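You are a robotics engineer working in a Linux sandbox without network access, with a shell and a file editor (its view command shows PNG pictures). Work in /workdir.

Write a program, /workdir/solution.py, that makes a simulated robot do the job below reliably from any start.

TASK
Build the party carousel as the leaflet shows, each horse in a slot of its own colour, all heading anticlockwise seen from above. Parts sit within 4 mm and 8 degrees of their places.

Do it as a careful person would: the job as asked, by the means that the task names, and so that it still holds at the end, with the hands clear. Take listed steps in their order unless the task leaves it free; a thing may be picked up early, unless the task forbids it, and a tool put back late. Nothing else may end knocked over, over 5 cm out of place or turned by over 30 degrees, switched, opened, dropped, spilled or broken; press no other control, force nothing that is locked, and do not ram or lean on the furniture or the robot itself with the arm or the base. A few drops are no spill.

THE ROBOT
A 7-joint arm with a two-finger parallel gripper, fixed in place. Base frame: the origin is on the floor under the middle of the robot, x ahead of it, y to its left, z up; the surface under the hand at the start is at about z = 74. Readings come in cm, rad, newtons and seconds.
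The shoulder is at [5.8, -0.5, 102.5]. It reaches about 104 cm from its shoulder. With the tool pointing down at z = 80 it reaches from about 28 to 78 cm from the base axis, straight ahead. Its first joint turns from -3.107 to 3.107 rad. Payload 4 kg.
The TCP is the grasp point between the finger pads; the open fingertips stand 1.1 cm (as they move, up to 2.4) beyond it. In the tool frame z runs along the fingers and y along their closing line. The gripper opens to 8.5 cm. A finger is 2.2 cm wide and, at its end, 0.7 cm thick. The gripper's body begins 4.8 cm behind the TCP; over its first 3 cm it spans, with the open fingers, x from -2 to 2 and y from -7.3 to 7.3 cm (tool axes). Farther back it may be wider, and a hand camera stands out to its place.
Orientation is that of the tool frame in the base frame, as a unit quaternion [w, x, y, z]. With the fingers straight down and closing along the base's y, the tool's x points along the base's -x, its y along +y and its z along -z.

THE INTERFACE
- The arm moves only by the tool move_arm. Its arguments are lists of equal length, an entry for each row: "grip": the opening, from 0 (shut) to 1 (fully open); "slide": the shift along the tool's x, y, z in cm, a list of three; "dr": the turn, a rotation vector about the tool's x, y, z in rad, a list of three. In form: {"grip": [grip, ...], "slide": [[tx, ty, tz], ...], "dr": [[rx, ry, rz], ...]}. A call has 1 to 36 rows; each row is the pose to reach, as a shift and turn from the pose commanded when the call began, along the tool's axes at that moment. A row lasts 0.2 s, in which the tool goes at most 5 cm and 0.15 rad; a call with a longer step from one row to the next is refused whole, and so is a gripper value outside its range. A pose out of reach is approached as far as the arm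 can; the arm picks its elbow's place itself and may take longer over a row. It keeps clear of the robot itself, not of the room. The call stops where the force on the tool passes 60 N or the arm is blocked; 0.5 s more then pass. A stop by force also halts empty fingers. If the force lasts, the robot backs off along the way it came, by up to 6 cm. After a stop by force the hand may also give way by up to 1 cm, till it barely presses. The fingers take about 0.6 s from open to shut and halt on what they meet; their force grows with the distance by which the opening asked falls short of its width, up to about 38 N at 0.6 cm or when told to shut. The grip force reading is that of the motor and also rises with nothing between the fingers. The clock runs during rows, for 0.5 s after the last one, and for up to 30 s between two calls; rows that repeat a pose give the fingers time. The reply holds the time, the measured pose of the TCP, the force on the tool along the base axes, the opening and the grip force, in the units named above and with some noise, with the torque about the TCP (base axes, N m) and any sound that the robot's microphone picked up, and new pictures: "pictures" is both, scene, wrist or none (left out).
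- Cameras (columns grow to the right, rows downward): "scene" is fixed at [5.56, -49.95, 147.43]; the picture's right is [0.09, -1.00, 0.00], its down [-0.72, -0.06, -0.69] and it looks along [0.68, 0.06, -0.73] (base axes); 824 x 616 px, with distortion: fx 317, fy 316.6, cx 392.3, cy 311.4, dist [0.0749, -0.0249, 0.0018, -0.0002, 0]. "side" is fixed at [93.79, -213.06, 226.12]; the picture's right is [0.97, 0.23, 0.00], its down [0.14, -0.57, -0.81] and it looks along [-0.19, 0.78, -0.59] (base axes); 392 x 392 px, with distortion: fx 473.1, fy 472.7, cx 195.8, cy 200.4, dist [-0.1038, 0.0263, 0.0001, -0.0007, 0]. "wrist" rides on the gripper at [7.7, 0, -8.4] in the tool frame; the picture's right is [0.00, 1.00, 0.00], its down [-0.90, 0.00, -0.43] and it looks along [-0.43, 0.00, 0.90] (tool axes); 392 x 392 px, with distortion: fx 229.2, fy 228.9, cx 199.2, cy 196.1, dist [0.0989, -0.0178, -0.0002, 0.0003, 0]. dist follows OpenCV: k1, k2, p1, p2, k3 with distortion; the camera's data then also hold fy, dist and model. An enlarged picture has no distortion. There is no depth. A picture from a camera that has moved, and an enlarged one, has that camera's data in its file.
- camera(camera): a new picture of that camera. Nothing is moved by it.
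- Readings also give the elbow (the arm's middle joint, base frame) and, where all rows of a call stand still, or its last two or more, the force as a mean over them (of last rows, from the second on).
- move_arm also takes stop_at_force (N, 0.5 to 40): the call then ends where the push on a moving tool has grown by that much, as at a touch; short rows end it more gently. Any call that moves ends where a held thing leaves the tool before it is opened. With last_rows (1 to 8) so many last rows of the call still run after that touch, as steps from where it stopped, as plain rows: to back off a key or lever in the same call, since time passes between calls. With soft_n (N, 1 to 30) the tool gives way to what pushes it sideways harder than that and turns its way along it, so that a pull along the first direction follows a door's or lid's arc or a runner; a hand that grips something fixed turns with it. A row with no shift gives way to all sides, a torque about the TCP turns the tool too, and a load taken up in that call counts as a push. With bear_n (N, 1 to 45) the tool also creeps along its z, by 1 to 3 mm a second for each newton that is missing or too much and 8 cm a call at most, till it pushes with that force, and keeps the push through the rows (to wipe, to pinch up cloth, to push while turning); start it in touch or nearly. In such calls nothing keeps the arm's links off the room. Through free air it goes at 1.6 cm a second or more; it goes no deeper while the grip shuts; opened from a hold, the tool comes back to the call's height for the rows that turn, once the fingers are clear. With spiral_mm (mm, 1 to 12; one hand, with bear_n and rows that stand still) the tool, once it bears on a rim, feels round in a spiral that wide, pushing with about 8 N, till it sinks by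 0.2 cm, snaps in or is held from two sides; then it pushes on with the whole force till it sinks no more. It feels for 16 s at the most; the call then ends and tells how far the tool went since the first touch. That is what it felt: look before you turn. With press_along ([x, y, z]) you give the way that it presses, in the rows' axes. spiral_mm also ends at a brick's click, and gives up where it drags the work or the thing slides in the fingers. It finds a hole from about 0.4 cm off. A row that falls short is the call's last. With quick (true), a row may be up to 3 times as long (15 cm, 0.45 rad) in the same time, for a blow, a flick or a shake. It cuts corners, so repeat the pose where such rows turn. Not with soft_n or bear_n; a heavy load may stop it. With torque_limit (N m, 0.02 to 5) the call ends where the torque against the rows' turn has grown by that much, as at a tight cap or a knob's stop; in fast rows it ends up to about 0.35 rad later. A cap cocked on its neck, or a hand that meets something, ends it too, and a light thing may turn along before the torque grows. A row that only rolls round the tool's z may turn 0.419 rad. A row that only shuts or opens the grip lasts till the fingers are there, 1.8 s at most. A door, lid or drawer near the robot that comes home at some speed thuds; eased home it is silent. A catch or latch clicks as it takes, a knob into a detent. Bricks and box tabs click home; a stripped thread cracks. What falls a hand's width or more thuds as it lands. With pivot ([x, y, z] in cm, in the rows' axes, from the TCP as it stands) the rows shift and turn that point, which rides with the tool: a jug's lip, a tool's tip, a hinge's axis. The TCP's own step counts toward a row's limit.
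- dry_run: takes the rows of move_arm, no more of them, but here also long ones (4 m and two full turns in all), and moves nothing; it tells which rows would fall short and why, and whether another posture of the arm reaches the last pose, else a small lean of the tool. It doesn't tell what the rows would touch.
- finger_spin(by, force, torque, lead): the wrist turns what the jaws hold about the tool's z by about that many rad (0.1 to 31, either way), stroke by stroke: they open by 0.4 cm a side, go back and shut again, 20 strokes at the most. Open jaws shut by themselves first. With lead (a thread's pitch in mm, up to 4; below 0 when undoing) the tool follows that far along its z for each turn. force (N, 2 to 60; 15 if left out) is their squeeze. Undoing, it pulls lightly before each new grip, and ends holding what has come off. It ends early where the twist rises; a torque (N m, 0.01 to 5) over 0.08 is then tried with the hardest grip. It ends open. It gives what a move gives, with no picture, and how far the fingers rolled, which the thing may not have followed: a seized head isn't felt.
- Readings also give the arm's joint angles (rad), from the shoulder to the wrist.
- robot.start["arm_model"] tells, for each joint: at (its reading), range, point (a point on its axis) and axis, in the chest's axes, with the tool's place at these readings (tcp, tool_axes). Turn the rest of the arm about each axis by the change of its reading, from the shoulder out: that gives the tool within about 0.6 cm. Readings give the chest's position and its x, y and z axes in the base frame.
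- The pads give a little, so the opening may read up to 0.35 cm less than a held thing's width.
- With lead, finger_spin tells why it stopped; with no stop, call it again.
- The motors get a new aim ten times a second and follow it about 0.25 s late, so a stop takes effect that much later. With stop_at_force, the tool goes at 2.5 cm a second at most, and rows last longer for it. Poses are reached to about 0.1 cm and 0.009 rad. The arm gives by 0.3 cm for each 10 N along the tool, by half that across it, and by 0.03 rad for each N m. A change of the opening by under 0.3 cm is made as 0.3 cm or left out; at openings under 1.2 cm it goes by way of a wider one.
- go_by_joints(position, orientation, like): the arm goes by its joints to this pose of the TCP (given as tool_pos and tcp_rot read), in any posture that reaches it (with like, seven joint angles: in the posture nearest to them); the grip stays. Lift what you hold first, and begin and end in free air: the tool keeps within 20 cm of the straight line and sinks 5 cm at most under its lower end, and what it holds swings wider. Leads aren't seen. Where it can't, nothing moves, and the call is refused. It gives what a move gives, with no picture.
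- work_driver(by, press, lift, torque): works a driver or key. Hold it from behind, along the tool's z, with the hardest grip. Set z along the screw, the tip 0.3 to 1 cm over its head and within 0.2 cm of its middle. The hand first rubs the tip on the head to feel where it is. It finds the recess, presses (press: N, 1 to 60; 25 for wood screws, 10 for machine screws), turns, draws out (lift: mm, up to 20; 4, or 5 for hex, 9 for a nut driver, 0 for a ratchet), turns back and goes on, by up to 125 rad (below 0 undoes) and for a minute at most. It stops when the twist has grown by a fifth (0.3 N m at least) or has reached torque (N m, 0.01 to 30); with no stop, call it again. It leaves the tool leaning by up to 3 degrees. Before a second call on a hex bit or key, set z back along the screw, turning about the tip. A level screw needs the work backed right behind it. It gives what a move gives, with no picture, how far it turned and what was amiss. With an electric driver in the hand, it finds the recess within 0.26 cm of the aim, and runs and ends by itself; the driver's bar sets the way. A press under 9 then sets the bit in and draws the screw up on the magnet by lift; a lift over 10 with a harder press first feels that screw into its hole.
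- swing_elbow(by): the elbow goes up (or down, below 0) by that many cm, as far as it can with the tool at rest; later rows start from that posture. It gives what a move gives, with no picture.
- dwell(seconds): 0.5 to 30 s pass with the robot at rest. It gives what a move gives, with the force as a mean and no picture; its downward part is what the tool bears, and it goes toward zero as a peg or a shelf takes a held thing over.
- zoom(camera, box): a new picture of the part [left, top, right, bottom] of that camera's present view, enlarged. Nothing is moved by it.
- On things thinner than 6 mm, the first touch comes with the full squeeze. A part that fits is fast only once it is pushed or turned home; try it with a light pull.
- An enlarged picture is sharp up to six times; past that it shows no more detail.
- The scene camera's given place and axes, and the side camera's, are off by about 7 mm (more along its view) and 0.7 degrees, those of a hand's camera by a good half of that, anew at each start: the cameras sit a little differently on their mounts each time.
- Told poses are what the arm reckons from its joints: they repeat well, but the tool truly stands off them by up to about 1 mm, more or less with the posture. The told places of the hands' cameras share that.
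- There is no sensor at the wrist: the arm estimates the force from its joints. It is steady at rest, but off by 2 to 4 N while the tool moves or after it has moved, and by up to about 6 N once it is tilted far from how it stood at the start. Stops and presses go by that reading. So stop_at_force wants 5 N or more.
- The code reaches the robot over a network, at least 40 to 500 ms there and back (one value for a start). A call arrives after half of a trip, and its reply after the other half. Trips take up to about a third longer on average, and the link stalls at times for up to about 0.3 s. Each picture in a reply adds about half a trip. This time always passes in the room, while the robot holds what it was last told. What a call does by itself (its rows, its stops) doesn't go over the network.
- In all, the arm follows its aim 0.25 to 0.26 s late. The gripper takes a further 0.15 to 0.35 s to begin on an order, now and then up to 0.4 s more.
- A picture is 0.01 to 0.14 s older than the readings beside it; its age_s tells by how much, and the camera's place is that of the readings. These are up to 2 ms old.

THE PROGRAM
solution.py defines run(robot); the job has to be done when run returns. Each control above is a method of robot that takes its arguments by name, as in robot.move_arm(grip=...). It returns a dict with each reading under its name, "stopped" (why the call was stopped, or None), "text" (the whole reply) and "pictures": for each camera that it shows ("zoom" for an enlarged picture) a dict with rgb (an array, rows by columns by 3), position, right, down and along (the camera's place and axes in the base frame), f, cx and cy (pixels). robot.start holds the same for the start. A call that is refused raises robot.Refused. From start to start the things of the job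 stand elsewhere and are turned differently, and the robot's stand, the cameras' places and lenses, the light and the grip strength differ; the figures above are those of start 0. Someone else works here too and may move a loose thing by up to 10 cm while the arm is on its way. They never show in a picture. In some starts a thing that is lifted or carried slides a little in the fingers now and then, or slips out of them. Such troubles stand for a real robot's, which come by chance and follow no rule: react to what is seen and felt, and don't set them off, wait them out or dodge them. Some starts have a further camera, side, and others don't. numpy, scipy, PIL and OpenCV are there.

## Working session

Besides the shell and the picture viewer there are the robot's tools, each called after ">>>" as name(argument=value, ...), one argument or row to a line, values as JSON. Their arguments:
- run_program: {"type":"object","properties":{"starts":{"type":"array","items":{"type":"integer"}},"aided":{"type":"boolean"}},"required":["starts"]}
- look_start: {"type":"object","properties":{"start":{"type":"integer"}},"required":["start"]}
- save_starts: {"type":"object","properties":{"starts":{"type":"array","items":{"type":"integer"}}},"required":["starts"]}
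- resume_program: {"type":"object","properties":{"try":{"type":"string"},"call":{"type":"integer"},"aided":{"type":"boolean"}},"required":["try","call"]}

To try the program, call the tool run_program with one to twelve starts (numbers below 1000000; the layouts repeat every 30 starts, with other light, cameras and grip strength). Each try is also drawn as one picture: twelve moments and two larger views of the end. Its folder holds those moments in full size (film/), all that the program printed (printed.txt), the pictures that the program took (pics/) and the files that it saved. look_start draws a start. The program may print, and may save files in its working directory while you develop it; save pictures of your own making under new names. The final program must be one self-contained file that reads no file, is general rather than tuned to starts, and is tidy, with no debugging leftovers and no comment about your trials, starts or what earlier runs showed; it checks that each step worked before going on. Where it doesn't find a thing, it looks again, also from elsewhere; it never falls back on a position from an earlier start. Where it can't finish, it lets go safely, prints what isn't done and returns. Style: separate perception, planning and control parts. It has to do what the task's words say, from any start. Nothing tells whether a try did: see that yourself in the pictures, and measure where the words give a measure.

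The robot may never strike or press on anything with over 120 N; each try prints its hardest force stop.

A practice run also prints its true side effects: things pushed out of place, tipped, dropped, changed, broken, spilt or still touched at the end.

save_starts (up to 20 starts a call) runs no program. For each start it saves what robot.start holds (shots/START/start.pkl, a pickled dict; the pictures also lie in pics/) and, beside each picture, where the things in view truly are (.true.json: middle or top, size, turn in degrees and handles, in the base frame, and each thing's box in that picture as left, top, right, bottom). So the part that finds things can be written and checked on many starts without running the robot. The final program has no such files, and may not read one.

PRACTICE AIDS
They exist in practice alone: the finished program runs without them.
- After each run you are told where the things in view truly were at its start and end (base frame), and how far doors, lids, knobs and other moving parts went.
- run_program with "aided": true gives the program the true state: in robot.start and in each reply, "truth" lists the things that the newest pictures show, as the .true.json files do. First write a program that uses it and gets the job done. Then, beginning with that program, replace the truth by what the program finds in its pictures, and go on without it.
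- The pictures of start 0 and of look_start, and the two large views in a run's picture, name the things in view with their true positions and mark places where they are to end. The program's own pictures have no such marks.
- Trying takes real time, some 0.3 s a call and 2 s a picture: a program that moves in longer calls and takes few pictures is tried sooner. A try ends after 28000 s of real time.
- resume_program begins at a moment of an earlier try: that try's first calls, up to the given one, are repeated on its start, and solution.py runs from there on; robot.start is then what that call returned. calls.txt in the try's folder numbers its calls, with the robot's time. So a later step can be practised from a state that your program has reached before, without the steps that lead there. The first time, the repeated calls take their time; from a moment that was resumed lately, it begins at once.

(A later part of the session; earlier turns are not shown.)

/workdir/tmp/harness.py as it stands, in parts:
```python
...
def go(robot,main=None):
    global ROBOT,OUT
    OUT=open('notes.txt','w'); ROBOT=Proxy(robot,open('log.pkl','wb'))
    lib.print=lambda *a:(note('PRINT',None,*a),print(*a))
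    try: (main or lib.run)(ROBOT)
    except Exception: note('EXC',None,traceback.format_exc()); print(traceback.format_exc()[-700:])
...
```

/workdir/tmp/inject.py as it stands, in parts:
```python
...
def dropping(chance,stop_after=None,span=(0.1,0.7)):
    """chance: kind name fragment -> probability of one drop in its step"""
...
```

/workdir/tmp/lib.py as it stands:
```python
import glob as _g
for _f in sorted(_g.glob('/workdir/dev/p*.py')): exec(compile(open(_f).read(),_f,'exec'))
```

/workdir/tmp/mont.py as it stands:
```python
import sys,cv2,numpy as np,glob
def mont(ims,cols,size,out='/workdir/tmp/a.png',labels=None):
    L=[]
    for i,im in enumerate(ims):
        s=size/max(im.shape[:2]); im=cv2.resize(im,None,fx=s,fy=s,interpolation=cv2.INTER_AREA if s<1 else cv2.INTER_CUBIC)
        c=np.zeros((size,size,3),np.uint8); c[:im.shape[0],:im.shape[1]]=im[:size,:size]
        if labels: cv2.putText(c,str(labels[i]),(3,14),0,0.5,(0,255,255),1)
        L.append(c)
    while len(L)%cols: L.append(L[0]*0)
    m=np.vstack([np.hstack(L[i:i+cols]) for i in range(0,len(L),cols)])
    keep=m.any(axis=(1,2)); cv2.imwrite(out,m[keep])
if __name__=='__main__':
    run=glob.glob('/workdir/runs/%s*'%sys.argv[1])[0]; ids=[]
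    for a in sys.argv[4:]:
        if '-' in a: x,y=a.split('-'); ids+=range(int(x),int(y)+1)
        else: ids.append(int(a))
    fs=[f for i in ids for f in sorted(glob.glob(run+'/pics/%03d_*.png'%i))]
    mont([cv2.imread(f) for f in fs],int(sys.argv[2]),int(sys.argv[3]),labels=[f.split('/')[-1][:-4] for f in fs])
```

>>> run_program(
  starts=[312,313,314,315,316,317,318,319,320,321,325,338],
)

```text
start 312: the program ran to its end; ended at 747 s after 414 calls; force stops 0; side effects: none; picture: runs/033_start312/film.png
truly, at the start (base frame, cm): carousel base middle [54.7, 12.5, 75.8], turned -43.0 degrees; pink horse middle [33.9, 29.0, 79.6], turned -47.0 degrees; blue horse middle [23.1, 31.2, 79.6], turned -47.0 degrees; green horse middle [35.3, 18.0, 79.6], turned -47.0 degrees; pink horse middle [40.0, 22.4, 79.6], turned -47.0 degrees; blue horse middle [27.8, 35.6, 79.6], turned -47.0 degrees; green horse middle [29.2, 24.6, 79.6], turned -47.0 degrees; striped column middle [70.7, 22.7, 81.0], turned 104.0 degrees; carousel deck middle [70.9, -5.3, 74.9], turned 46.0 degrees; favour jar middle [39.4, 51.4, 76.1], turned -174.0 degrees; favour jar middle [32.0, 47.3, 76.1], turned -56.0 degrees; favour jar middle [66.2, 33.8, 76.1], turned -59.0 degrees; favour jar middle [14.7, 38.4, 76.1], turned -22.0 degrees; upper post middle [82.9, 18.8, 77.4], turned -143.0 degrees; striped canopy middle [47.6, 33.3, 76.2], turned -46.0 degrees; carousel flag middle [91.3, -4.4, 77.0], turned -100.0 degrees
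truly, at the end (base frame, cm): carousel base middle [54.7, 12.5, 75.8], turned -43.0 degrees; pink horse middle [49.2, 17.5, 80.4], turned -133.0 degrees; green horse middle [56.3, 19.4, 80.4], turned 167.0 degrees; carousel deck middle [54.7, 12.5, 86.8], turned 47.0 degrees; favour jar middle [48.4, 12.3, 88.4], turned 149.0 degrees; favour jar middle [61.2, 12.7, 88.4], turned -74.0 degrees; favour jar middle [54.5, 18.8, 88.4], turned -77.0 degrees; striped canopy middle [54.7, 12.5, 94.2], turned -88.0 degrees; carousel flag middle [55.4, 11.8, 98.2], turned -43.0 degrees
Setback: the jar slipped out of the fingers.
Setback: the jar slipped out of the fingers.
The carousel is built.

start 313: the program ran to its end; ended at 602 s after 368 calls; force stops 0; side effects: none; picture: runs/033_start313/film.png
truly, at the start (base frame, cm): carousel base middle [48.8, 27.6, 75.8], turned -45.0 degrees; pink horse middle [28.2, 42.6, 79.6], turned -47.0 degrees; blue horse middle [17.4, 44.9, 79.6], turned -47.0 degrees; green horse middle [29.6, 31.7, 79.6], turned -47.0 degrees; pink horse middle [34.3, 36.0, 79.6], turned -47.0 degrees; blue horse middle [22.1, 49.2, 79.6], turned -47.0 degrees; green horse middle [23.5, 38.3, 79.6], turned -47.0 degrees; striped column middle [66.3, 37.2, 81.0], turned -144.0 degrees; carousel deck middle [64.5, 3.8, 74.9], turned -70.0 degrees; favour jar middle [25.7, 60.8, 76.1], turned 33.0 degrees; favour jar middle [24.1, 67.5, 76.1], turned 71.0 degrees; favour jar middle [36.6, 60.0, 76.1], turned 119.0 degrees; favour jar middle [54.9, 45.8, 76.1], turned -22.0 degrees; upper post middle [90.8, 19.6, 77.4], turned -53.0 degrees; striped canopy middle [42.2, 50.7, 76.2], turned -44.0 degrees; carousel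 flag middle [62.1, 34.1, 77.0], turned -18.0 degrees
truly, at the end (base frame, cm): carousel base middle [48.8, 27.6, 75.8], turned -45.0 degrees; pink horse middle [54.0, 22.4, 80.4], turned 45.0 degrees; blue horse middle [41.7, 25.6, 80.4], turned -75.0 degrees; green horse middle [46.9, 20.4, 80.4], turned -15.0 degrees; pink horse middle [43.6, 32.8, 80.4], turned -135.0 degrees; blue horse middle [55.9, 29.5, 80.4], turned 105.0 degrees; green horse middle [50.7, 34.4, 80.4], turned 165.0 degrees; striped column middle [48.8, 27.6, 82.8], turned -135.0 degrees; carousel deck middle [48.8, 27.6, 86.8], turned -45.0 degrees; favour jar middle [48.9, 34.0, 88.4], turned -14.0 degrees; favour jar middle [55.3, 27.5, 88.4], turned 27.0 degrees; favour jar middle [42.6, 27.7, 88.4], turned 107.0 degrees; favour jar middle [48.8, 21.3, 88.4], turned -38.0 degrees; upper post middle [48.8, 27.6, 91.2], turned -135.0 degrees; striped canopy middle [48.8, 27.6, 94.2], turned -45.0 degrees; carousel flag middle [49.5, 27.0, 98.2], turned -45.0 degrees
Setback: the jar has moved.
Setback: the jar was not where it had been.
The carousel is built.

start 314: the program ran to its end; ended at 673 s after 378 calls; force stops 0; side effects: none; picture: runs/033_start314/film.png
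truly, at the start (base frame, cm): carousel base middle [54.3, 10.7, 75.8], turned 142.0 degrees; pink horse middle [34.9, 30.3, 79.6], turned -41.0 degrees; blue horse middle [23.9, 31.3, 79.6], turned -41.0 degrees; green horse middle [37.6, 19.6, 79.6], turned -41.0 degrees; pink horse middle [41.8, 24.5, 79.6], turned -41.0 degrees; blue horse middle [28.1, 36.2, 79.6], turned -41.0 degrees; green horse middle [30.8, 25.5, 79.6], turned -41.0 degrees; striped column middle [77.5, 28.1, 81.0], turned -80.0 degrees; carousel deck middle [74.1, -12.1, 74.9], turned -177.0 degrees; favour jar middle [41.2, 46.5, 76.1], turned -73.0 degrees; favour jar middle [25.6, 51.7, 76.1], turned -10.0 degrees; favour jar middle [64.5, 29.4, 76.1], turned -180.0 degrees; favour jar middle [32.2, 60.4, 76.1], turned -37.0 degrees; upper post middle [98.9, 2.2, 77.4], turned -166.0 degrees; striped canopy middle [50.0, 35.5, 76.2], turned -42.0 degrees; carousel flag middle [71.8, 20.7, 77.0], turned 18.0 degrees
truly, at the end (base frame, cm): carousel base middle [54.3, 10.7, 75.8], turned 142.0 degrees; pink horse middle [48.3, 15.4, 80.4], turned -128.0 degrees; blue horse middle [47.5, 7.9, 80.4], turned -68.0 degrees; green horse middle [55.4, 18.0, 80.4], turned 172.0 degrees; pink horse middle [60.1, 6.1, 80.4], turned 52.0 degrees; blue horse middle [61.1, 13.5, 80.4], turned 111.0 degrees; green horse middle [53.3, 3.4, 80.4], turned -9.0 degrees; striped column middle [54.3, 10.7, 82.8], turned -129.0 degrees; carousel deck middle [54.4, 10.7, 86.8], turned -129.0 degrees; favour jar middle [55.1, 4.3, 88.4], turned -128.0 degrees; favour jar middle [53.7, 17.1, 88.4], turned -58.0 degrees; favour jar middle [48.1, 10.1, 88.4], turned 156.0 degrees; favour jar middle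 [60.7, 11.5, 88.4], turned -94.0 degrees; upper post middle [54.3, 10.8, 91.2], turned 141.0 degrees; striped canopy middle [54.3, 10.8, 94.2], turned -83.0 degrees; carousel flag middle [55.0, 10.3, 98.2], turned -39.0 degrees
The carousel is built.

start 315: the program ran to its end; ended at 598 s after 368 calls; force stops 0; side effects: none; picture: runs/033_start315/film.png
truly, at the start (base frame, cm): carousel base middle [51.2, 20.3, 75.8], turned 134.0 degrees; pink horse middle [29.1, 38.7, 79.6], turned -47.0 degrees; blue horse middle [18.3, 40.9, 79.6], turned -47.0 degrees; green horse middle [30.5, 27.7, 79.6], turned -47.0 degrees; pink horse middle [35.2, 32.0, 79.6], turned -47.0 degrees; blue horse middle [23.0, 45.3, 79.6], turned -47.0 degrees; green horse middle [24.4, 34.3, 79.6], turned -47.0 degrees; striped column middle [79.4, 41.4, 81.0], turned 118.0 degrees; carousel deck middle [70.2, -0.7, 74.9], turned -43.0 degrees; favour jar middle [37.3, 68.7, 76.1], turned 173.0 degrees; favour jar middle [12.6, 53.2, 76.1], turned 98.0 degrees; favour jar middle [28.3, 51.9, 76.1], turned -159.0 degrees; favour jar middle [35.7, 56.3, 76.1], turned 179.0 degrees; upper post middle [89.6, 15.8, 77.4], turned 83.0 degrees; striped canopy middle [41.4, 44.0, 76.2], turned -128.0 degrees; carousel flag middle [56.2, 41.3, 77.0], turned 3.0 degrees
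truly, at the end (base frame, cm): carousel base middle [51.2, 20.3, 75.8], turned 134.0 degrees; green horse middle [49.2, 13.1, 80.4], turned -17.0 degrees; pink horse middle [46.1, 25.6, 80.4], turned -136.0 degrees; green horse middle [53.4, 27.4, 80.4], turned 163.0 degrees; striped column middle [51.3, 20.3, 82.8], turned 44.0 degrees; carousel deck middle [51.3, 20.3, 86.8], turned 44.0 degrees; favour jar middle [51.5, 26.7, 88.4], turned 143.0 degrees; favour jar middle [44.9, 20.6, 88.4], turned 38.0 degrees; favour jar middle [57.8, 20.2, 88.4], turned 155.0 degrees; favour jar middle [51.1, 14.0, 88.4], turned 130.0 degrees; upper post middle [51.3, 20.3, 91.2], turned 43.0 degrees; striped canopy middle [51.3, 20.3, 94.2], turned -136.0 degrees; carousel flag middle [52.0, 19.7, 98.2], turned -46.0 degrees
The carousel is built.

start 316: the program ran to its end; ended at 711 s after 388 calls; force stops 0; side effects: none; picture: runs/033_start316/film.png
truly, at the start (base frame, cm): carousel base middle [52.3, 17.0, 75.8], turned -45.0 degrees; pink horse middle [30.5, 34.0, 79.6], turned -45.0 degrees; blue horse middle [19.6, 35.8, 79.6], turned -45.0 degrees; green horse middle [32.4, 23.1, 79.6], turned -45.0 degrees; pink horse middle [36.9, 27.7, 79.6], turned -45.0 degrees; blue horse middle [24.1, 40.3, 79.6], turned -45.0 degrees; green horse middle [26.0, 29.5, 79.6], turned -45.0 degrees; striped column middle [83.4, 17.3, 81.0], turned 53.0 degrees; carousel deck middle [66.9, -6.3, 74.9], turned -155.0 degrees; favour jar middle [66.6, 30.9, 76.1], turned 7.0 degrees; favour jar middle [35.2, 44.9, 76.1], turned -53.0 degrees; favour jar middle [30.7, 49.3, 76.1], turned 67.0 degrees; favour jar middle [15.7, 51.4, 76.1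], turned 4.0 degrees; upper post middle [84.7, 26.2, 77.4], turned 29.0 degrees; striped canopy middle [44.2, 37.8, 76.2], turned -45.0 degrees; carousel flag middle [67.1, 18.5, 74.7], turned -169.0 degrees
truly, at the end (base frame, cm): carousel base middle [52.3, 17.0, 75.8], turned -45.0 degrees; pink horse middle [57.5, 11.8, 80.4], turned 45.0 degrees; blue horse middle [45.2, 15.0, 80.4], turned -75.0 degrees; green horse middle [50.4, 9.9, 80.4], turned -15.0 degrees; pink horse middle [47.1, 22.2, 80.4], turned -135.0 degrees; blue horse middle [59.5, 18.9, 80.4], turned 105.0 degrees; green horse middle [54.3, 24.1, 80.4], turned 165.0 degrees; striped column middle [52.3, 17.0, 82.8], turned 45.0 degrees; carousel deck middle [52.3, 17.0, 86.8], turned -135.0 degrees; favour jar middle [58.8, 16.9, 88.4], turned 24.0 degrees; favour jar middle [52.4, 10.5, 88.4], turned -97.0 degrees; favour jar middle [45.9, 17.0, 88.4], turned 6.0 degrees; favour jar middle [52.4, 23.4, 88.4], turned -51.0 degrees; upper post middle [52.3, 17.1, 91.2], turned -45.0 degrees; striped canopy middle [52.3, 17.1, 94.2], turned -44.0 degrees; carousel flag middle [51.7, 17.7, 98.2], turned 136.0 degrees
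Setback: the flag first had to be put where it can be taken.
The carousel is built.

start 317: the program ran to its end; ended at 805 s after 398 calls; force stops 0; side effects: none; picture: runs/033_start317/film.png
truly, at the start (base frame, cm): carousel base middle [43.1, -14.5, 75.8], turned -89.0 degrees; pink horse middle [40.6, 12.1, 79.6], turned -84.0 degrees; blue horse middle [33.4, 20.4, 79.6], turned -84.0 degrees; green horse middle [35.1, 2.5, 79.6], turned -84.0 degrees; pink horse middle [41.5, 3.1, 79.6], turned -84.0 degrees; blue horse middle [39.8, 21.1, 79.6], turned -84.0 degrees; green horse middle [34.3, 11.5, 79.6], turned -84.0 degrees; striped column middle [55.4, -16.9, 75.8], turned -5.0 degrees; carousel deck middle [39.1, -45.1, 74.9], turned -38.0 degrees; favour jar middle [51.4, 25.8, 76.1], turned -41.0 degrees; favour jar middle [66.5, 23.0, 76.1], turned 123.0 degrees; favour jar middle [58.1, 20.9, 76.1], turned 108.0 degrees; favour jar middle [59.1, 31.6, 76.1], turned -106.0 degrees; upper post middle [69.6, -24.5, 77.4], turned 98.0 degrees; striped canopy middle [53.0, 5.5, 76.2], turned -90.0 degrees; carousel flag middle [47.7, -0.6, 74.6], turned 23.0 degrees
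truly, at the end (base frame, cm): carousel base middle [43.1, -14.5, 75.8], turned -89.0 degrees; pink horse middle [43.3, -21.9, 80.4], turned 1.0 degrees; blue horse middle [36.6, -11.0, 80.4], turned -119.0 degrees; green horse middle [36.8, -18.4, 80.4], turned -59.0 degrees; blue horse middle [49.6, -18.1, 80.4], turned 62.0 degrees; striped column middle [43.1, -14.5, 82.8], turned -89.0 degrees; carousel deck middle [43.1, -14.5, 86.8], turned 1.0 degrees; favour jar middle [38.6, -10.2, 88.4], turned -87.0 degrees; favour jar middle [47.5, -9.9, 88.4], turned 94.0 degrees; favour jar middle [47.7, -19.1, 88.4], turned 63.0 degrees; favour jar middle [38.6, -19.2, 88.4], turned -164.0 degrees; upper post middle [43.1, -14.6, 91.2], turned -178.0 degrees; striped canopy middle [43.1, -14.6, 94.2], turned -134.0 degrees; carousel flag middle [43.1, -13.7, 98.2], turned 91.0 degrees
Setback: the jar was not where it had been.
Setback: the jar was not where it had been.
The carousel is built.

start 318: the program ran to its end; ended at 675 s after 356 calls; force stops 0; side effects: none; picture: runs/033_start318/film.png
truly, at the start (base frame, cm): carousel base middle [45.1, 19.5, 75.8], turned -130.0 degrees; pink horse middle [21.9, 40.5, 79.6], turned -44.0 degrees; blue horse middle [11.0, 42.2, 79.6], turned -44.0 degrees; green horse middle [23.8, 29.6, 79.6], turned -44.0 degrees; pink horse middle [28.3, 34.2, 79.6], turned -44.0 degrees; blue horse middle [15.4, 46.8, 79.6], turned -44.0 degrees; green horse middle [17.4, 35.9, 79.6], turned -44.0 degrees; striped column middle [56.9, 31.1, 81.0], turned 103.0 degrees; carousel deck middle [62.7, -2.9, 74.9], turned -84.0 degrees; favour jar middle [2.6, 49.5, 76.1], turned 51.0 degrees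; favour jar middle [18.4, 67.5, 76.1], turned -15.0 degrees; favour jar middle [18.4, 55.4, 76.1], turned 97.0 degrees; favour jar middle [26.4, 62.5, 76.1], turned 134.0 degrees; upper post middle [73.6, 19.5, 77.4], turned -39.0 degrees; striped canopy middle [34.0, 47.5, 76.2], turned 163.0 degrees; carousel flag middle [68.9, 23.2, 74.7], turned -36.0 degrees
truly, at the end (base frame, cm): carousel base middle [45.1, 19.5, 75.8], turned -130.0 degrees; pink horse middle [40.4, 13.8, 80.4], turned -40.0 degrees; blue horse middle [42.6, 26.5, 80.4], turned -160.0 degrees; green horse middle [37.8, 20.8, 80.4], turned -100.0 degrees; pink horse middle [49.9, 25.2, 80.4], turned 140.0 degrees; blue horse middle [47.6, 12.5, 80.4], turned 20.0 degrees; green horse middle [52.7, 18.1, 80.4], turned 80.0 degrees; striped column middle [45.1, 19.5, 82.8], turned 140.0 degrees; carousel deck middle [45.1, 19.5, 86.8], turned -40.0 degrees; favour jar middle [44.6, 26.0, 88.4], turned -4.0 degrees; favour jar middle [51.5, 20.1, 88.4], turned -73.0 degrees; favour jar middle [45.7, 13.3, 88.4], turned 42.0 degrees; favour jar middle [38.8, 19.1, 88.4], turned 94.0 degrees; upper post middle [45.1, 19.5, 91.2], turned -130.0 degrees; striped canopy middle [45.1, 19.4, 94.2], turned 140.0 degrees; carousel flag middle [45.6, 20.1, 98.2], turned 50.0 degrees
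Setback: the jar has moved.
Setback: the jar was not where it had been.
The carousel is built.

start 319: the program ran to its end; ended at 617 s after 365 calls; force stops 0; side effects: none; picture: runs/033_start319/film.png
truly, at the start (base frame, cm): carousel base middle [41.5, -16.0, 75.8], turned -91.0 degrees; pink horse middle [40.7, 15.4, 79.6], turned -90.0 degrees; blue horse middle [34.3, 24.5, 79.6], turned -90.0 degrees; green horse middle [34.2, 6.5, 79.6], turned -90.0 degrees; pink horse middle [40.6, 6.4, 79.6], turned -90.0 degrees; blue horse middle [40.7, 24.4, 79.6], turned -90.0 degrees; green horse middle [34.3, 15.5, 79.6], turned -90.0 degrees; striped column middle [75.3, -30.6, 81.0], turned -105.0 degrees; carousel deck middle [42.5, -40.0, 74.9], turned 88.0 degrees; favour jar middle [63.7, 28.9, 76.1], turned 165.0 degrees; favour jar middle [47.2, 34.5, 76.1], turned 124.0 degrees; favour jar middle [51.2, 24.8, 76.1], turned -151.0 degrees; favour jar middle [59.3, 23.5, 76.1], turned 174.0 degrees; upper post middle [59.7, -20.0, 77.4], turned 136.0 degrees; striped canopy middle [53.9, 7.4, 76.2], turned 21.0 degrees; carousel flag middle [49.8, -56.2, 77.0], turned -48.0 degrees
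truly, at the end (base frame, cm): carousel base middle [41.5, -16.0, 75.8], turned -91.0 degrees; pink horse middle [41.4, -23.4, 80.4], turned 0.0 degrees; blue horse middle [35.1, -12.3, 80.4], turned -120.0 degrees; green horse middle [35.0, -19.7, 80.4], turned -60.0 degrees; pink horse middle [41.5, -8.6, 80.4], turned 179.0 degrees; blue horse middle [47.9, -19.8, 80.4], turned 60.0 degrees; striped column middle [41.5, -16.0, 82.8], turned -91.0 degrees; carousel deck middle [41.5, -16.0, 86.8], turned 179.0 degrees; favour jar middle [46.1, -11.5, 88.4], turned 120.0 degrees; favour jar middle [45.9, -20.5, 88.4], turned 65.0 degrees; favour jar middle [37.2, -11.5, 88.4], turned 167.0 degrees; favour jar middle [36.9, -20.5, 88.4], turned 116.0 degrees; upper post middle [41.5, -16.0, 91.2], turned -180.0 degrees; striped canopy middle [41.4, -16.0, 94.2], turned 0.0 degrees; carousel flag middle [41.4, -16.9, 98.2], turned -90.0 degrees
The carousel is built.

start 320: the program ran to its end; ended at 633 s after 364 calls; force stops 0; side effects: none; picture: runs/033_start320/film.png
truly, at the start (base frame, cm): carousel base middle [45.3, 13.0, 75.8], turned -90.0 degrees; pink horse middle [44.6, 40.9, 79.6], turned -89.0 degrees; blue horse middle [38.1, 49.8, 79.6], turned -89.0 degrees; green horse middle [38.3, 31.8, 79.6], turned -89.0 degrees; pink horse middle [44.7, 31.9, 79.6], turned -89.0 degrees; blue horse middle [44.5, 49.9, 79.6], turned -89.0 degrees; green horse middle [38.2, 40.8, 79.6], turned -89.0 degrees; striped column middle [60.6, 16.5, 81.0], turned 102.0 degrees; carousel deck middle [46.3, -12.9, 74.9], turned 170.0 degrees; favour jar middle [68.4, 25.5, 76.1], turned 101.0 degrees; favour jar middle [60.3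, 57.3, 76.1], turned -9.0 degrees; favour jar middle [43.3, 66.2, 76.1], turned 112.0 degrees; favour jar middle [46.0, 57.2, 76.1], turned -89.0 degrees; upper post middle [80.5, -11.4, 77.4], turned -124.0 degrees; striped canopy middle [56.4, 38.4, 76.2], turned -97.0 degrees; carousel flag middle [72.7, -8.5, 77.0], turned -105.0 degrees
truly, at the end (base frame, cm): carousel base middle [45.3, 13.0, 75.8], turned -90.0 degrees; blue horse middle [38.9, 16.7, 80.4], turned -120.0 degrees; green horse middle [38.9, 9.3, 80.4], turned -60.0 degrees; pink horse middle [45.3, 20.4, 80.4], turned 180.0 degrees; green horse middle [51.7, 16.7, 80.4], turned 119.0 degrees; striped column middle [45.3, 13.0, 82.8], turned 90.0 degrees; carousel deck middle [45.3, 13.0, 86.8], turned 179.0 degrees; favour jar middle [40.9, 17.6, 88.4], turned 100.0 degrees; favour jar middle [49.8, 17.5, 88.4], turned -39.0 degrees; favour jar middle [49.7, 8.4, 88.4], turned 22.0 degrees; favour jar middle [40.8, 8.5, 88.4], turned -122.0 degrees; upper post middle [45.3, 13.0, 91.2], turned 179.0 degrees; striped canopy middle [45.2, 13.0, 94.2], turned -136.0 degrees; carousel flag middle [45.2, 12.1, 98.2], turned -91.0 degrees
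Setback: the jar has moved.
Setback: the jar was not where it had been.
The carousel is built.

start 321: the program ran to its end; ended at 928 s after 436 calls; force stops 0; side effects: none; picture: runs/033_start321/film.png
truly, at the start (base frame, cm): carousel base middle [45.3, 24.0, 75.8], turned -45.0 degrees; pink horse middle [22.7, 41.4, 79.6], turned -44.0 degrees; blue horse middle [11.7, 43.1, 79.6], turned -44.0 degrees; green horse middle [24.6, 30.5, 79.6], turned -44.0 degrees; pink horse middle [29.1, 35.0, 79.6], turned -44.0 degrees; blue horse middle [16.2, 47.7, 79.6], turned -44.0 degrees; green horse middle [18.2, 36.8, 79.6], turned -44.0 degrees; striped column middle [69.2, 31.2, 81.0], turned 89.0 degrees; carousel deck middle [62.3, 1.1, 74.9], turned -115.0 degrees; favour jar middle [18.5, 64.2, 76.1], turned -156.0 degrees; favour jar middle [32.0, 55.3, 76.1], turned 47.0 degrees; favour jar middle [23.4, 53.6, 76.1], turned -120.0 degrees; favour jar middle [6.0, 51.8, 76.1], turned 86.0 degrees; upper post middle [78.9, 27.1, 77.4], turned -126.0 degrees; striped canopy middle [37.1, 44.9, 76.2], turned -45.0 degrees; carousel flag middle [84.5, 14.8, 77.0], turned 16.0 degrees
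truly, at the end (base frame, cm): carousel base middle [45.3, 24.0, 75.8], turned -45.0 degrees; pink horse middle [50.5, 18.8, 80.4], turned 45.0 degrees; blue horse middle [38.1, 22.2, 80.4], turned -75.0 degrees; green horse middle [43.3, 16.9, 80.4], turned -15.0 degrees; pink horse middle [40.0, 29.3, 80.4], turned -135.0 degrees; blue horse middle [52.4, 25.9, 80.4], turned 104.0 degrees; green horse middle [47.2, 31.4, 80.4], turned 165.0 degrees; striped column middle [45.3, 24.0, 82.8], turned 135.0 degrees; carousel deck middle [45.3, 24.1, 86.8], turned -45.0 degrees; favour jar middle [45.3, 30.5, 88.4], turned 159.0 degrees; favour jar middle [45.3, 17.8, 88.4], turned -3.0 degrees; favour jar middle [51.7, 24.0, 88.4], turned -166.0 degrees; favour jar middle [38.9, 24.1, 88.4], turned 43.0 degrees; upper post middle [45.3, 24.0, 91.2], turned 134.0 degrees; striped canopy middle [45.2, 24.0, 94.2], turned -90.0 degrees; carousel flag middle [44.5, 24.6, 98.2], turned 134.0 degrees
Setback: the canopy slipped out of the fingers.
Setback: the flag slipped out of the fingers.
The carousel is built.

start 325: the program ran to its end; ended at 700 s after 356 calls; force stops 0; side effects: none; picture: runs/033_start325/film.png
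truly, at the start (base frame, cm): carousel base middle [52.4, 19.0, 75.8], turned -136.0 degrees; pink horse middle [33.3, 38.2, 79.6], turned -41.0 degrees; blue horse middle [22.3, 39.2, 79.6], turned -41.0 degrees; green horse middle [36.0, 27.5, 79.6], turned -41.0 degrees; pink horse middle [40.2, 32.4, 79.6], turned -41.0 degrees; blue horse middle [26.5, 44.1, 79.6], turned -41.0 degrees; green horse middle [29.2, 33.3, 79.6], turned -41.0 degrees; striped column middle [67.3, 34.0, 81.0], turned 102.0 degrees; carousel deck middle [70.2, 2.8, 74.9], turned -129.0 degrees; favour jar middle [36.9, 46.0, 76.1], turned -5.0 degrees; favour jar middle [39.5, 55.4, 76.1], turned -148.0 degrees; favour jar middle [14.0, 51.1, 76.1], turned -138.0 degrees; favour jar middle [50.6, 54.5, 76.1], turned 33.0 degrees; upper post middle [80.8, 29.0, 77.4], turned -28.0 degrees; striped canopy middle [47.7, 41.4, 76.2], turned -45.0 degrees; carousel flag middle [86.9, 23.2, 77.0], turned -29.0 degrees
truly, at the end (base frame, cm): carousel base middle [52.4, 19.0, 75.8], turned -136.0 degrees; pink horse middle [57.7, 24.2, 80.4], turned 134.0 degrees; blue horse middle [50.6, 26.2, 80.4], turned -166.0 degrees; green horse middle [59.5, 17.0, 80.4], turned 74.0 degrees; pink horse middle [47.1, 13.8, 80.4], turned -46.0 degrees; blue horse middle [54.2, 11.9, 80.4], turned 14.0 degrees; green horse middle [45.3, 21.0, 80.4], turned -107.0 degrees; striped column middle [52.4, 19.0, 82.8], turned 133.0 degrees; carousel deck middle [52.4, 19.0, 86.8], turned -137.0 degrees; favour jar middle [52.4, 12.5, 88.4], turned -57.0 degrees; favour jar middle [46.2, 19.2, 88.4], turned -180.0 degrees; favour jar middle [52.7, 25.3, 88.4], turned 175.0 degrees; favour jar middle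 [58.8, 18.9, 88.4], turned 1.0 degrees; upper post middle [52.4, 18.9, 91.2], turned -137.0 degrees; striped canopy middle [52.4, 18.9, 94.2], turned -46.0 degrees; carousel flag middle [53.0, 19.5, 98.2], turned 44.0 degrees
The carousel is built.

start 338: the program ran to its end; ended at 592 s after 370 calls; force stops 0; side effects: none; picture: runs/033_start338/film.png
truly, at the start (base frame, cm): carousel base middle [51.7, -3.9, 75.8], turned -177.0 degrees; pink horse middle [48.5, 23.8, 79.6], turned -90.0 degrees; blue horse middle [42.1, 32.8, 79.6], turned -90.0 degrees; green horse middle [42.1, 14.8, 79.6], turned -90.0 degrees; pink horse middle [48.5, 14.8, 79.6], turned -90.0 degrees; blue horse middle [48.5, 32.8, 79.6], turned -90.0 degrees; green horse middle [42.1, 23.8, 79.6], turned -90.0 degrees; striped column middle [71.1, -1.4, 81.0], turned 112.0 degrees; carousel deck middle [50.1, -33.3, 74.9], turned -166.0 degrees; favour jar middle [67.2, 38.0, 76.1], turned 89.0 degrees; favour jar middle [61.4, 31.1, 76.1], turned -130.0 degrees; favour jar middle [74.6, 36.6, 76.1], turned -106.0 degrees; favour jar middle [63.7, 43.7, 76.1], turned 109.0 degrees; upper post middle [76.1, -22.2, 77.4], turned -159.0 degrees; striped canopy middle [66.8, 16.3, 76.2], turned -86.0 degrees; carousel flag middle [82.7, -10.2, 77.0], turned -6.0 degrees
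truly, at the end (base frame, cm): carousel base middle [51.7, -3.9, 75.8], turned -177.0 degrees; pink horse middle [44.3, -4.2, 80.4], turned -87.0 degrees; green horse middle [47.7, 2.3, 80.4], turned -147.0 degrees; pink horse middle [59.1, -3.6, 80.4], turned 93.0 degrees; blue horse middle [48.3, -10.5, 80.4], turned -27.0 degrees; green horse middle [55.7, -10.1, 80.4], turned 33.0 degrees; striped column middle [51.7, -3.9, 82.8], turned 93.0 degrees; carousel deck middle [51.7, -3.9, 86.8], turned -177.0 degrees; favour jar middle [47.5, -8.8, 88.4], turned 47.0 degrees; favour jar middle [56.0, 0.9, 88.4], turned -156.0 degrees; favour jar middle [56.5, -8.2, 88.4], turned -148.0 degrees; favour jar middle [47.0, 0.3, 88.4], turned 68.0 degrees; upper post middle [51.6, -4.0, 91.2], turned -87.0 degrees; striped canopy middle [51.7, -3.9, 94.2], turned -88.0 degrees; carousel flag middle [52.5, -3.9, 98.2], turned 3.0 degrees
The carousel is built.
```

View /workdir/runs/033_start312/film.png

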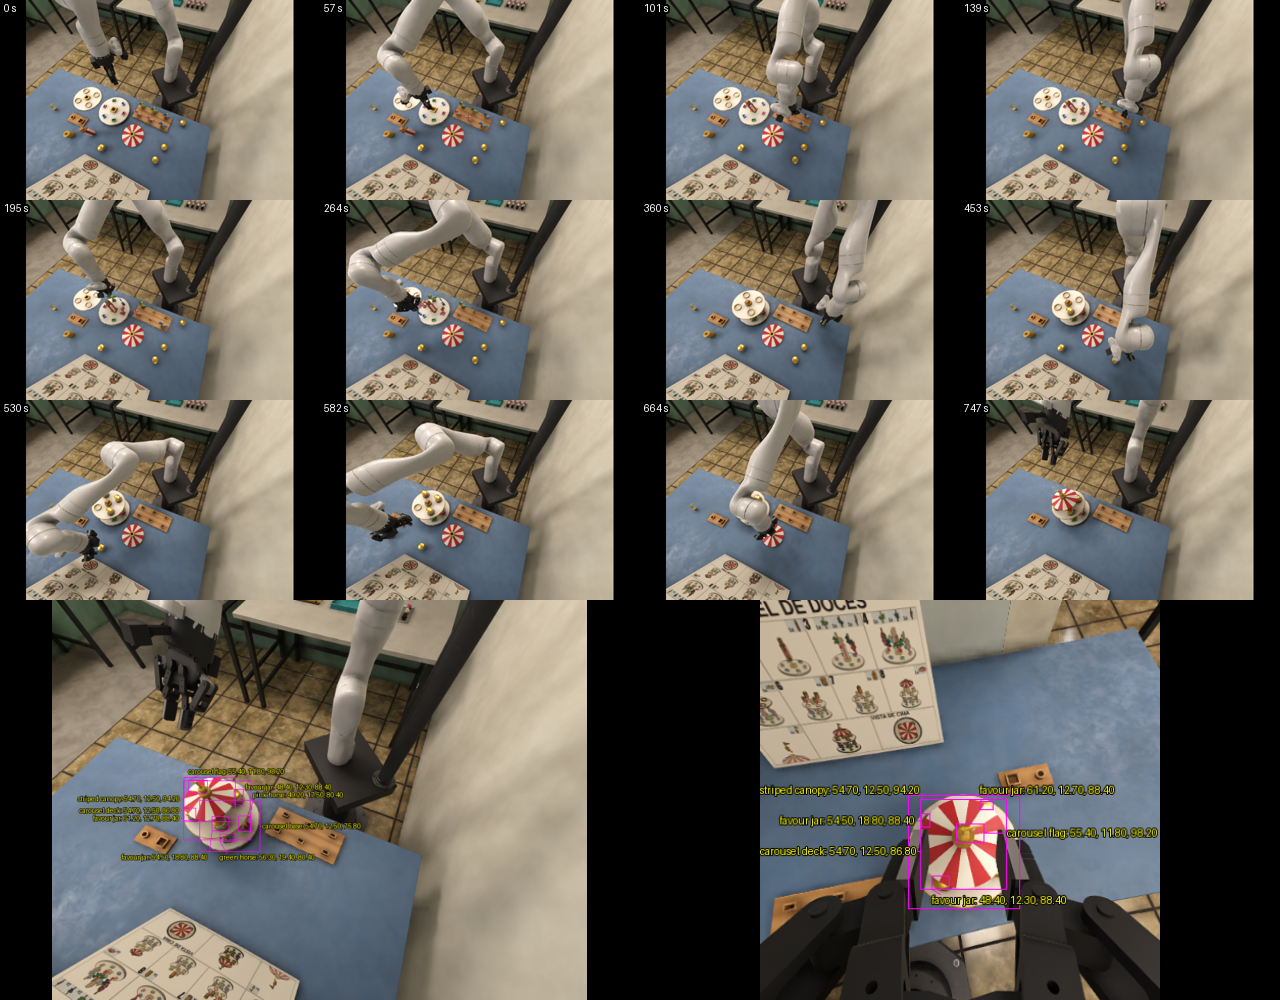

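```bash
cd /workdir && ls runs/033_start312; ls runs/033_start312/pics | tail -24
```

```text
calls.txt
film
film.png
pics
printed.txt
solution.py
420_zoom.json
420_zoom.png
425_wrist.json
425_wrist.png
426_zoom.json
426_zoom.png
428_wrist.json
428_wrist.png
429_scene.json
429_scene.png
431_wrist.json
431_wrist.png
437_wrist.json
437_wrist.png
438_zoom.json
438_zoom.png
440_wrist.json
440_wrist.png
441_zoom.json
441_zoom.png
451_wrist.json
451_wrist.png
452_zoom.json
452_zoom.png
```

```bash
cd /workdir && cat > tmp/chk.py <<'EOF'
from geo import *
import json,os
ims=[];lab=[];ims2=[]
for d in sorted(glob.glob('/workdir/runs/%s_*'%sys.argv[1])):
    P=sorted(glob.glob(d+'/pics/*.png')); Z=[i for i,p in enumerate(P) if 'zoom' in p]
    W=[p for p in P[Z[17]:] if 'wrist' in p]
    def score(p):
        h=cv2.cvtColor(cv2.imread(p),cv2.COLOR_BGR2HSV).astype(float); H=h[...,0]*2; S=h[...,1]/255; V=h[...,2]
        out=1
        for lo,hi,s in ((315,345,.25),(100,160,.3)):
            m=((H>lo)&(H<hi)&(S>s)&(V>40)).astype(np.uint8); m=cv2.dilate(cv2.morphologyEx(m,cv2.MORPH_OPEN,np.ones((2,2))),np.ones((15,15)))
            n,_,st,_=cv2.connectedComponentsWithStats(m); a=sorted(st[1:,4])[::-1]+[0,0]; out*=a[1]
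        return out
    ims.append(cv2.imread(P[Z[20]-1])); ims.append(cv2.imread(P[Z[20]])); lab+=[d[-3:],'']
mont(ims,6,310,labels=lab)
EOF
python3 tmp/chk.py 033
```

```text
(no output)
```

View /workdir/tmp/a.png

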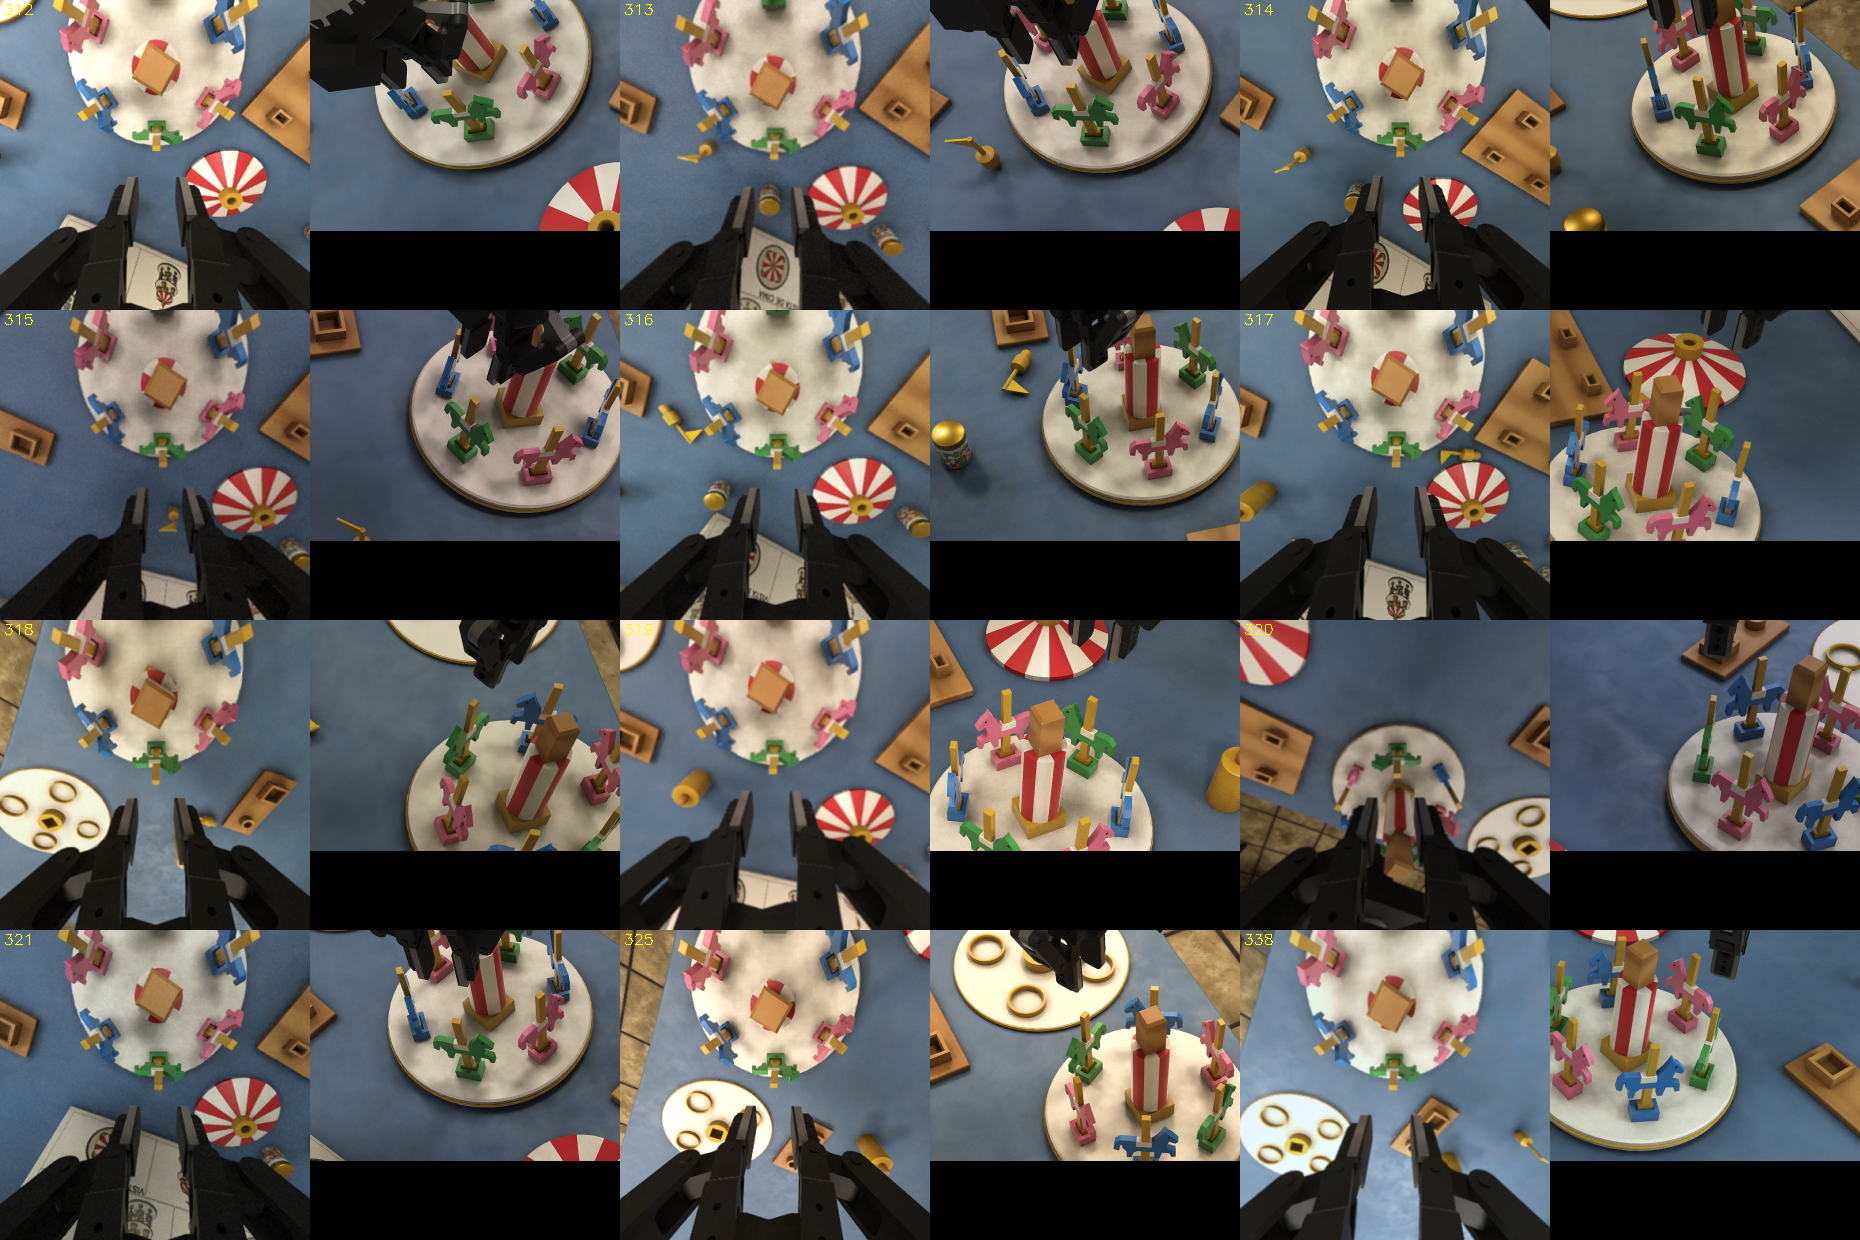

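```bash
cd /workdir && python3 - <<'EOF'
import sys; sys.path.insert(0,'tmp')
from geo import *
P=sorted(glob.glob('runs/033_start312/pics/*.png')); Z=[i for i,p in enumerate(P) if 'zoom' in p]
sel=[P[Z[-7]-1],P[Z[-7]],P[Z[-1]]]
mont([cv2.imread(p) for p in sel],3,420,labels=[p[-14:] for p in sel])
EOF
```

```text
(no output)
```

View /workdir/tmp/a.png

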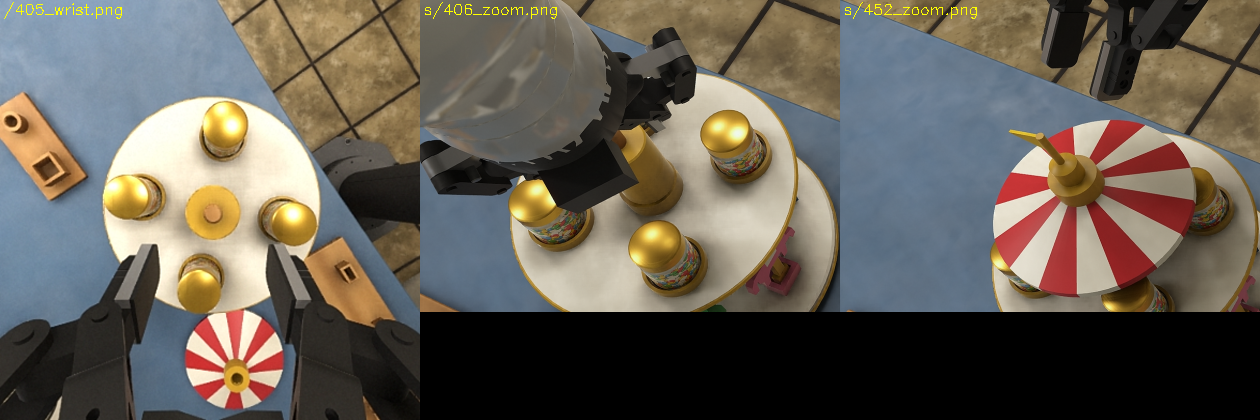

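```bash
cd /workdir && cmp solution.py tmp/fallback_033.py && cat > solution.py <<'EOF'
import sys; sys.path.insert(0,'/workdir/tmp')
import harness, inject
def run(robot): harness.go(robot, inject.dropping({'column':0.3,'horse':0.14,'deck':0.3,'jar':0.2,'post':0.3,'canopy':0.3,'flag':0.3}, span=(0.05,0.8)))
EOF
```

```text
(no output)
```

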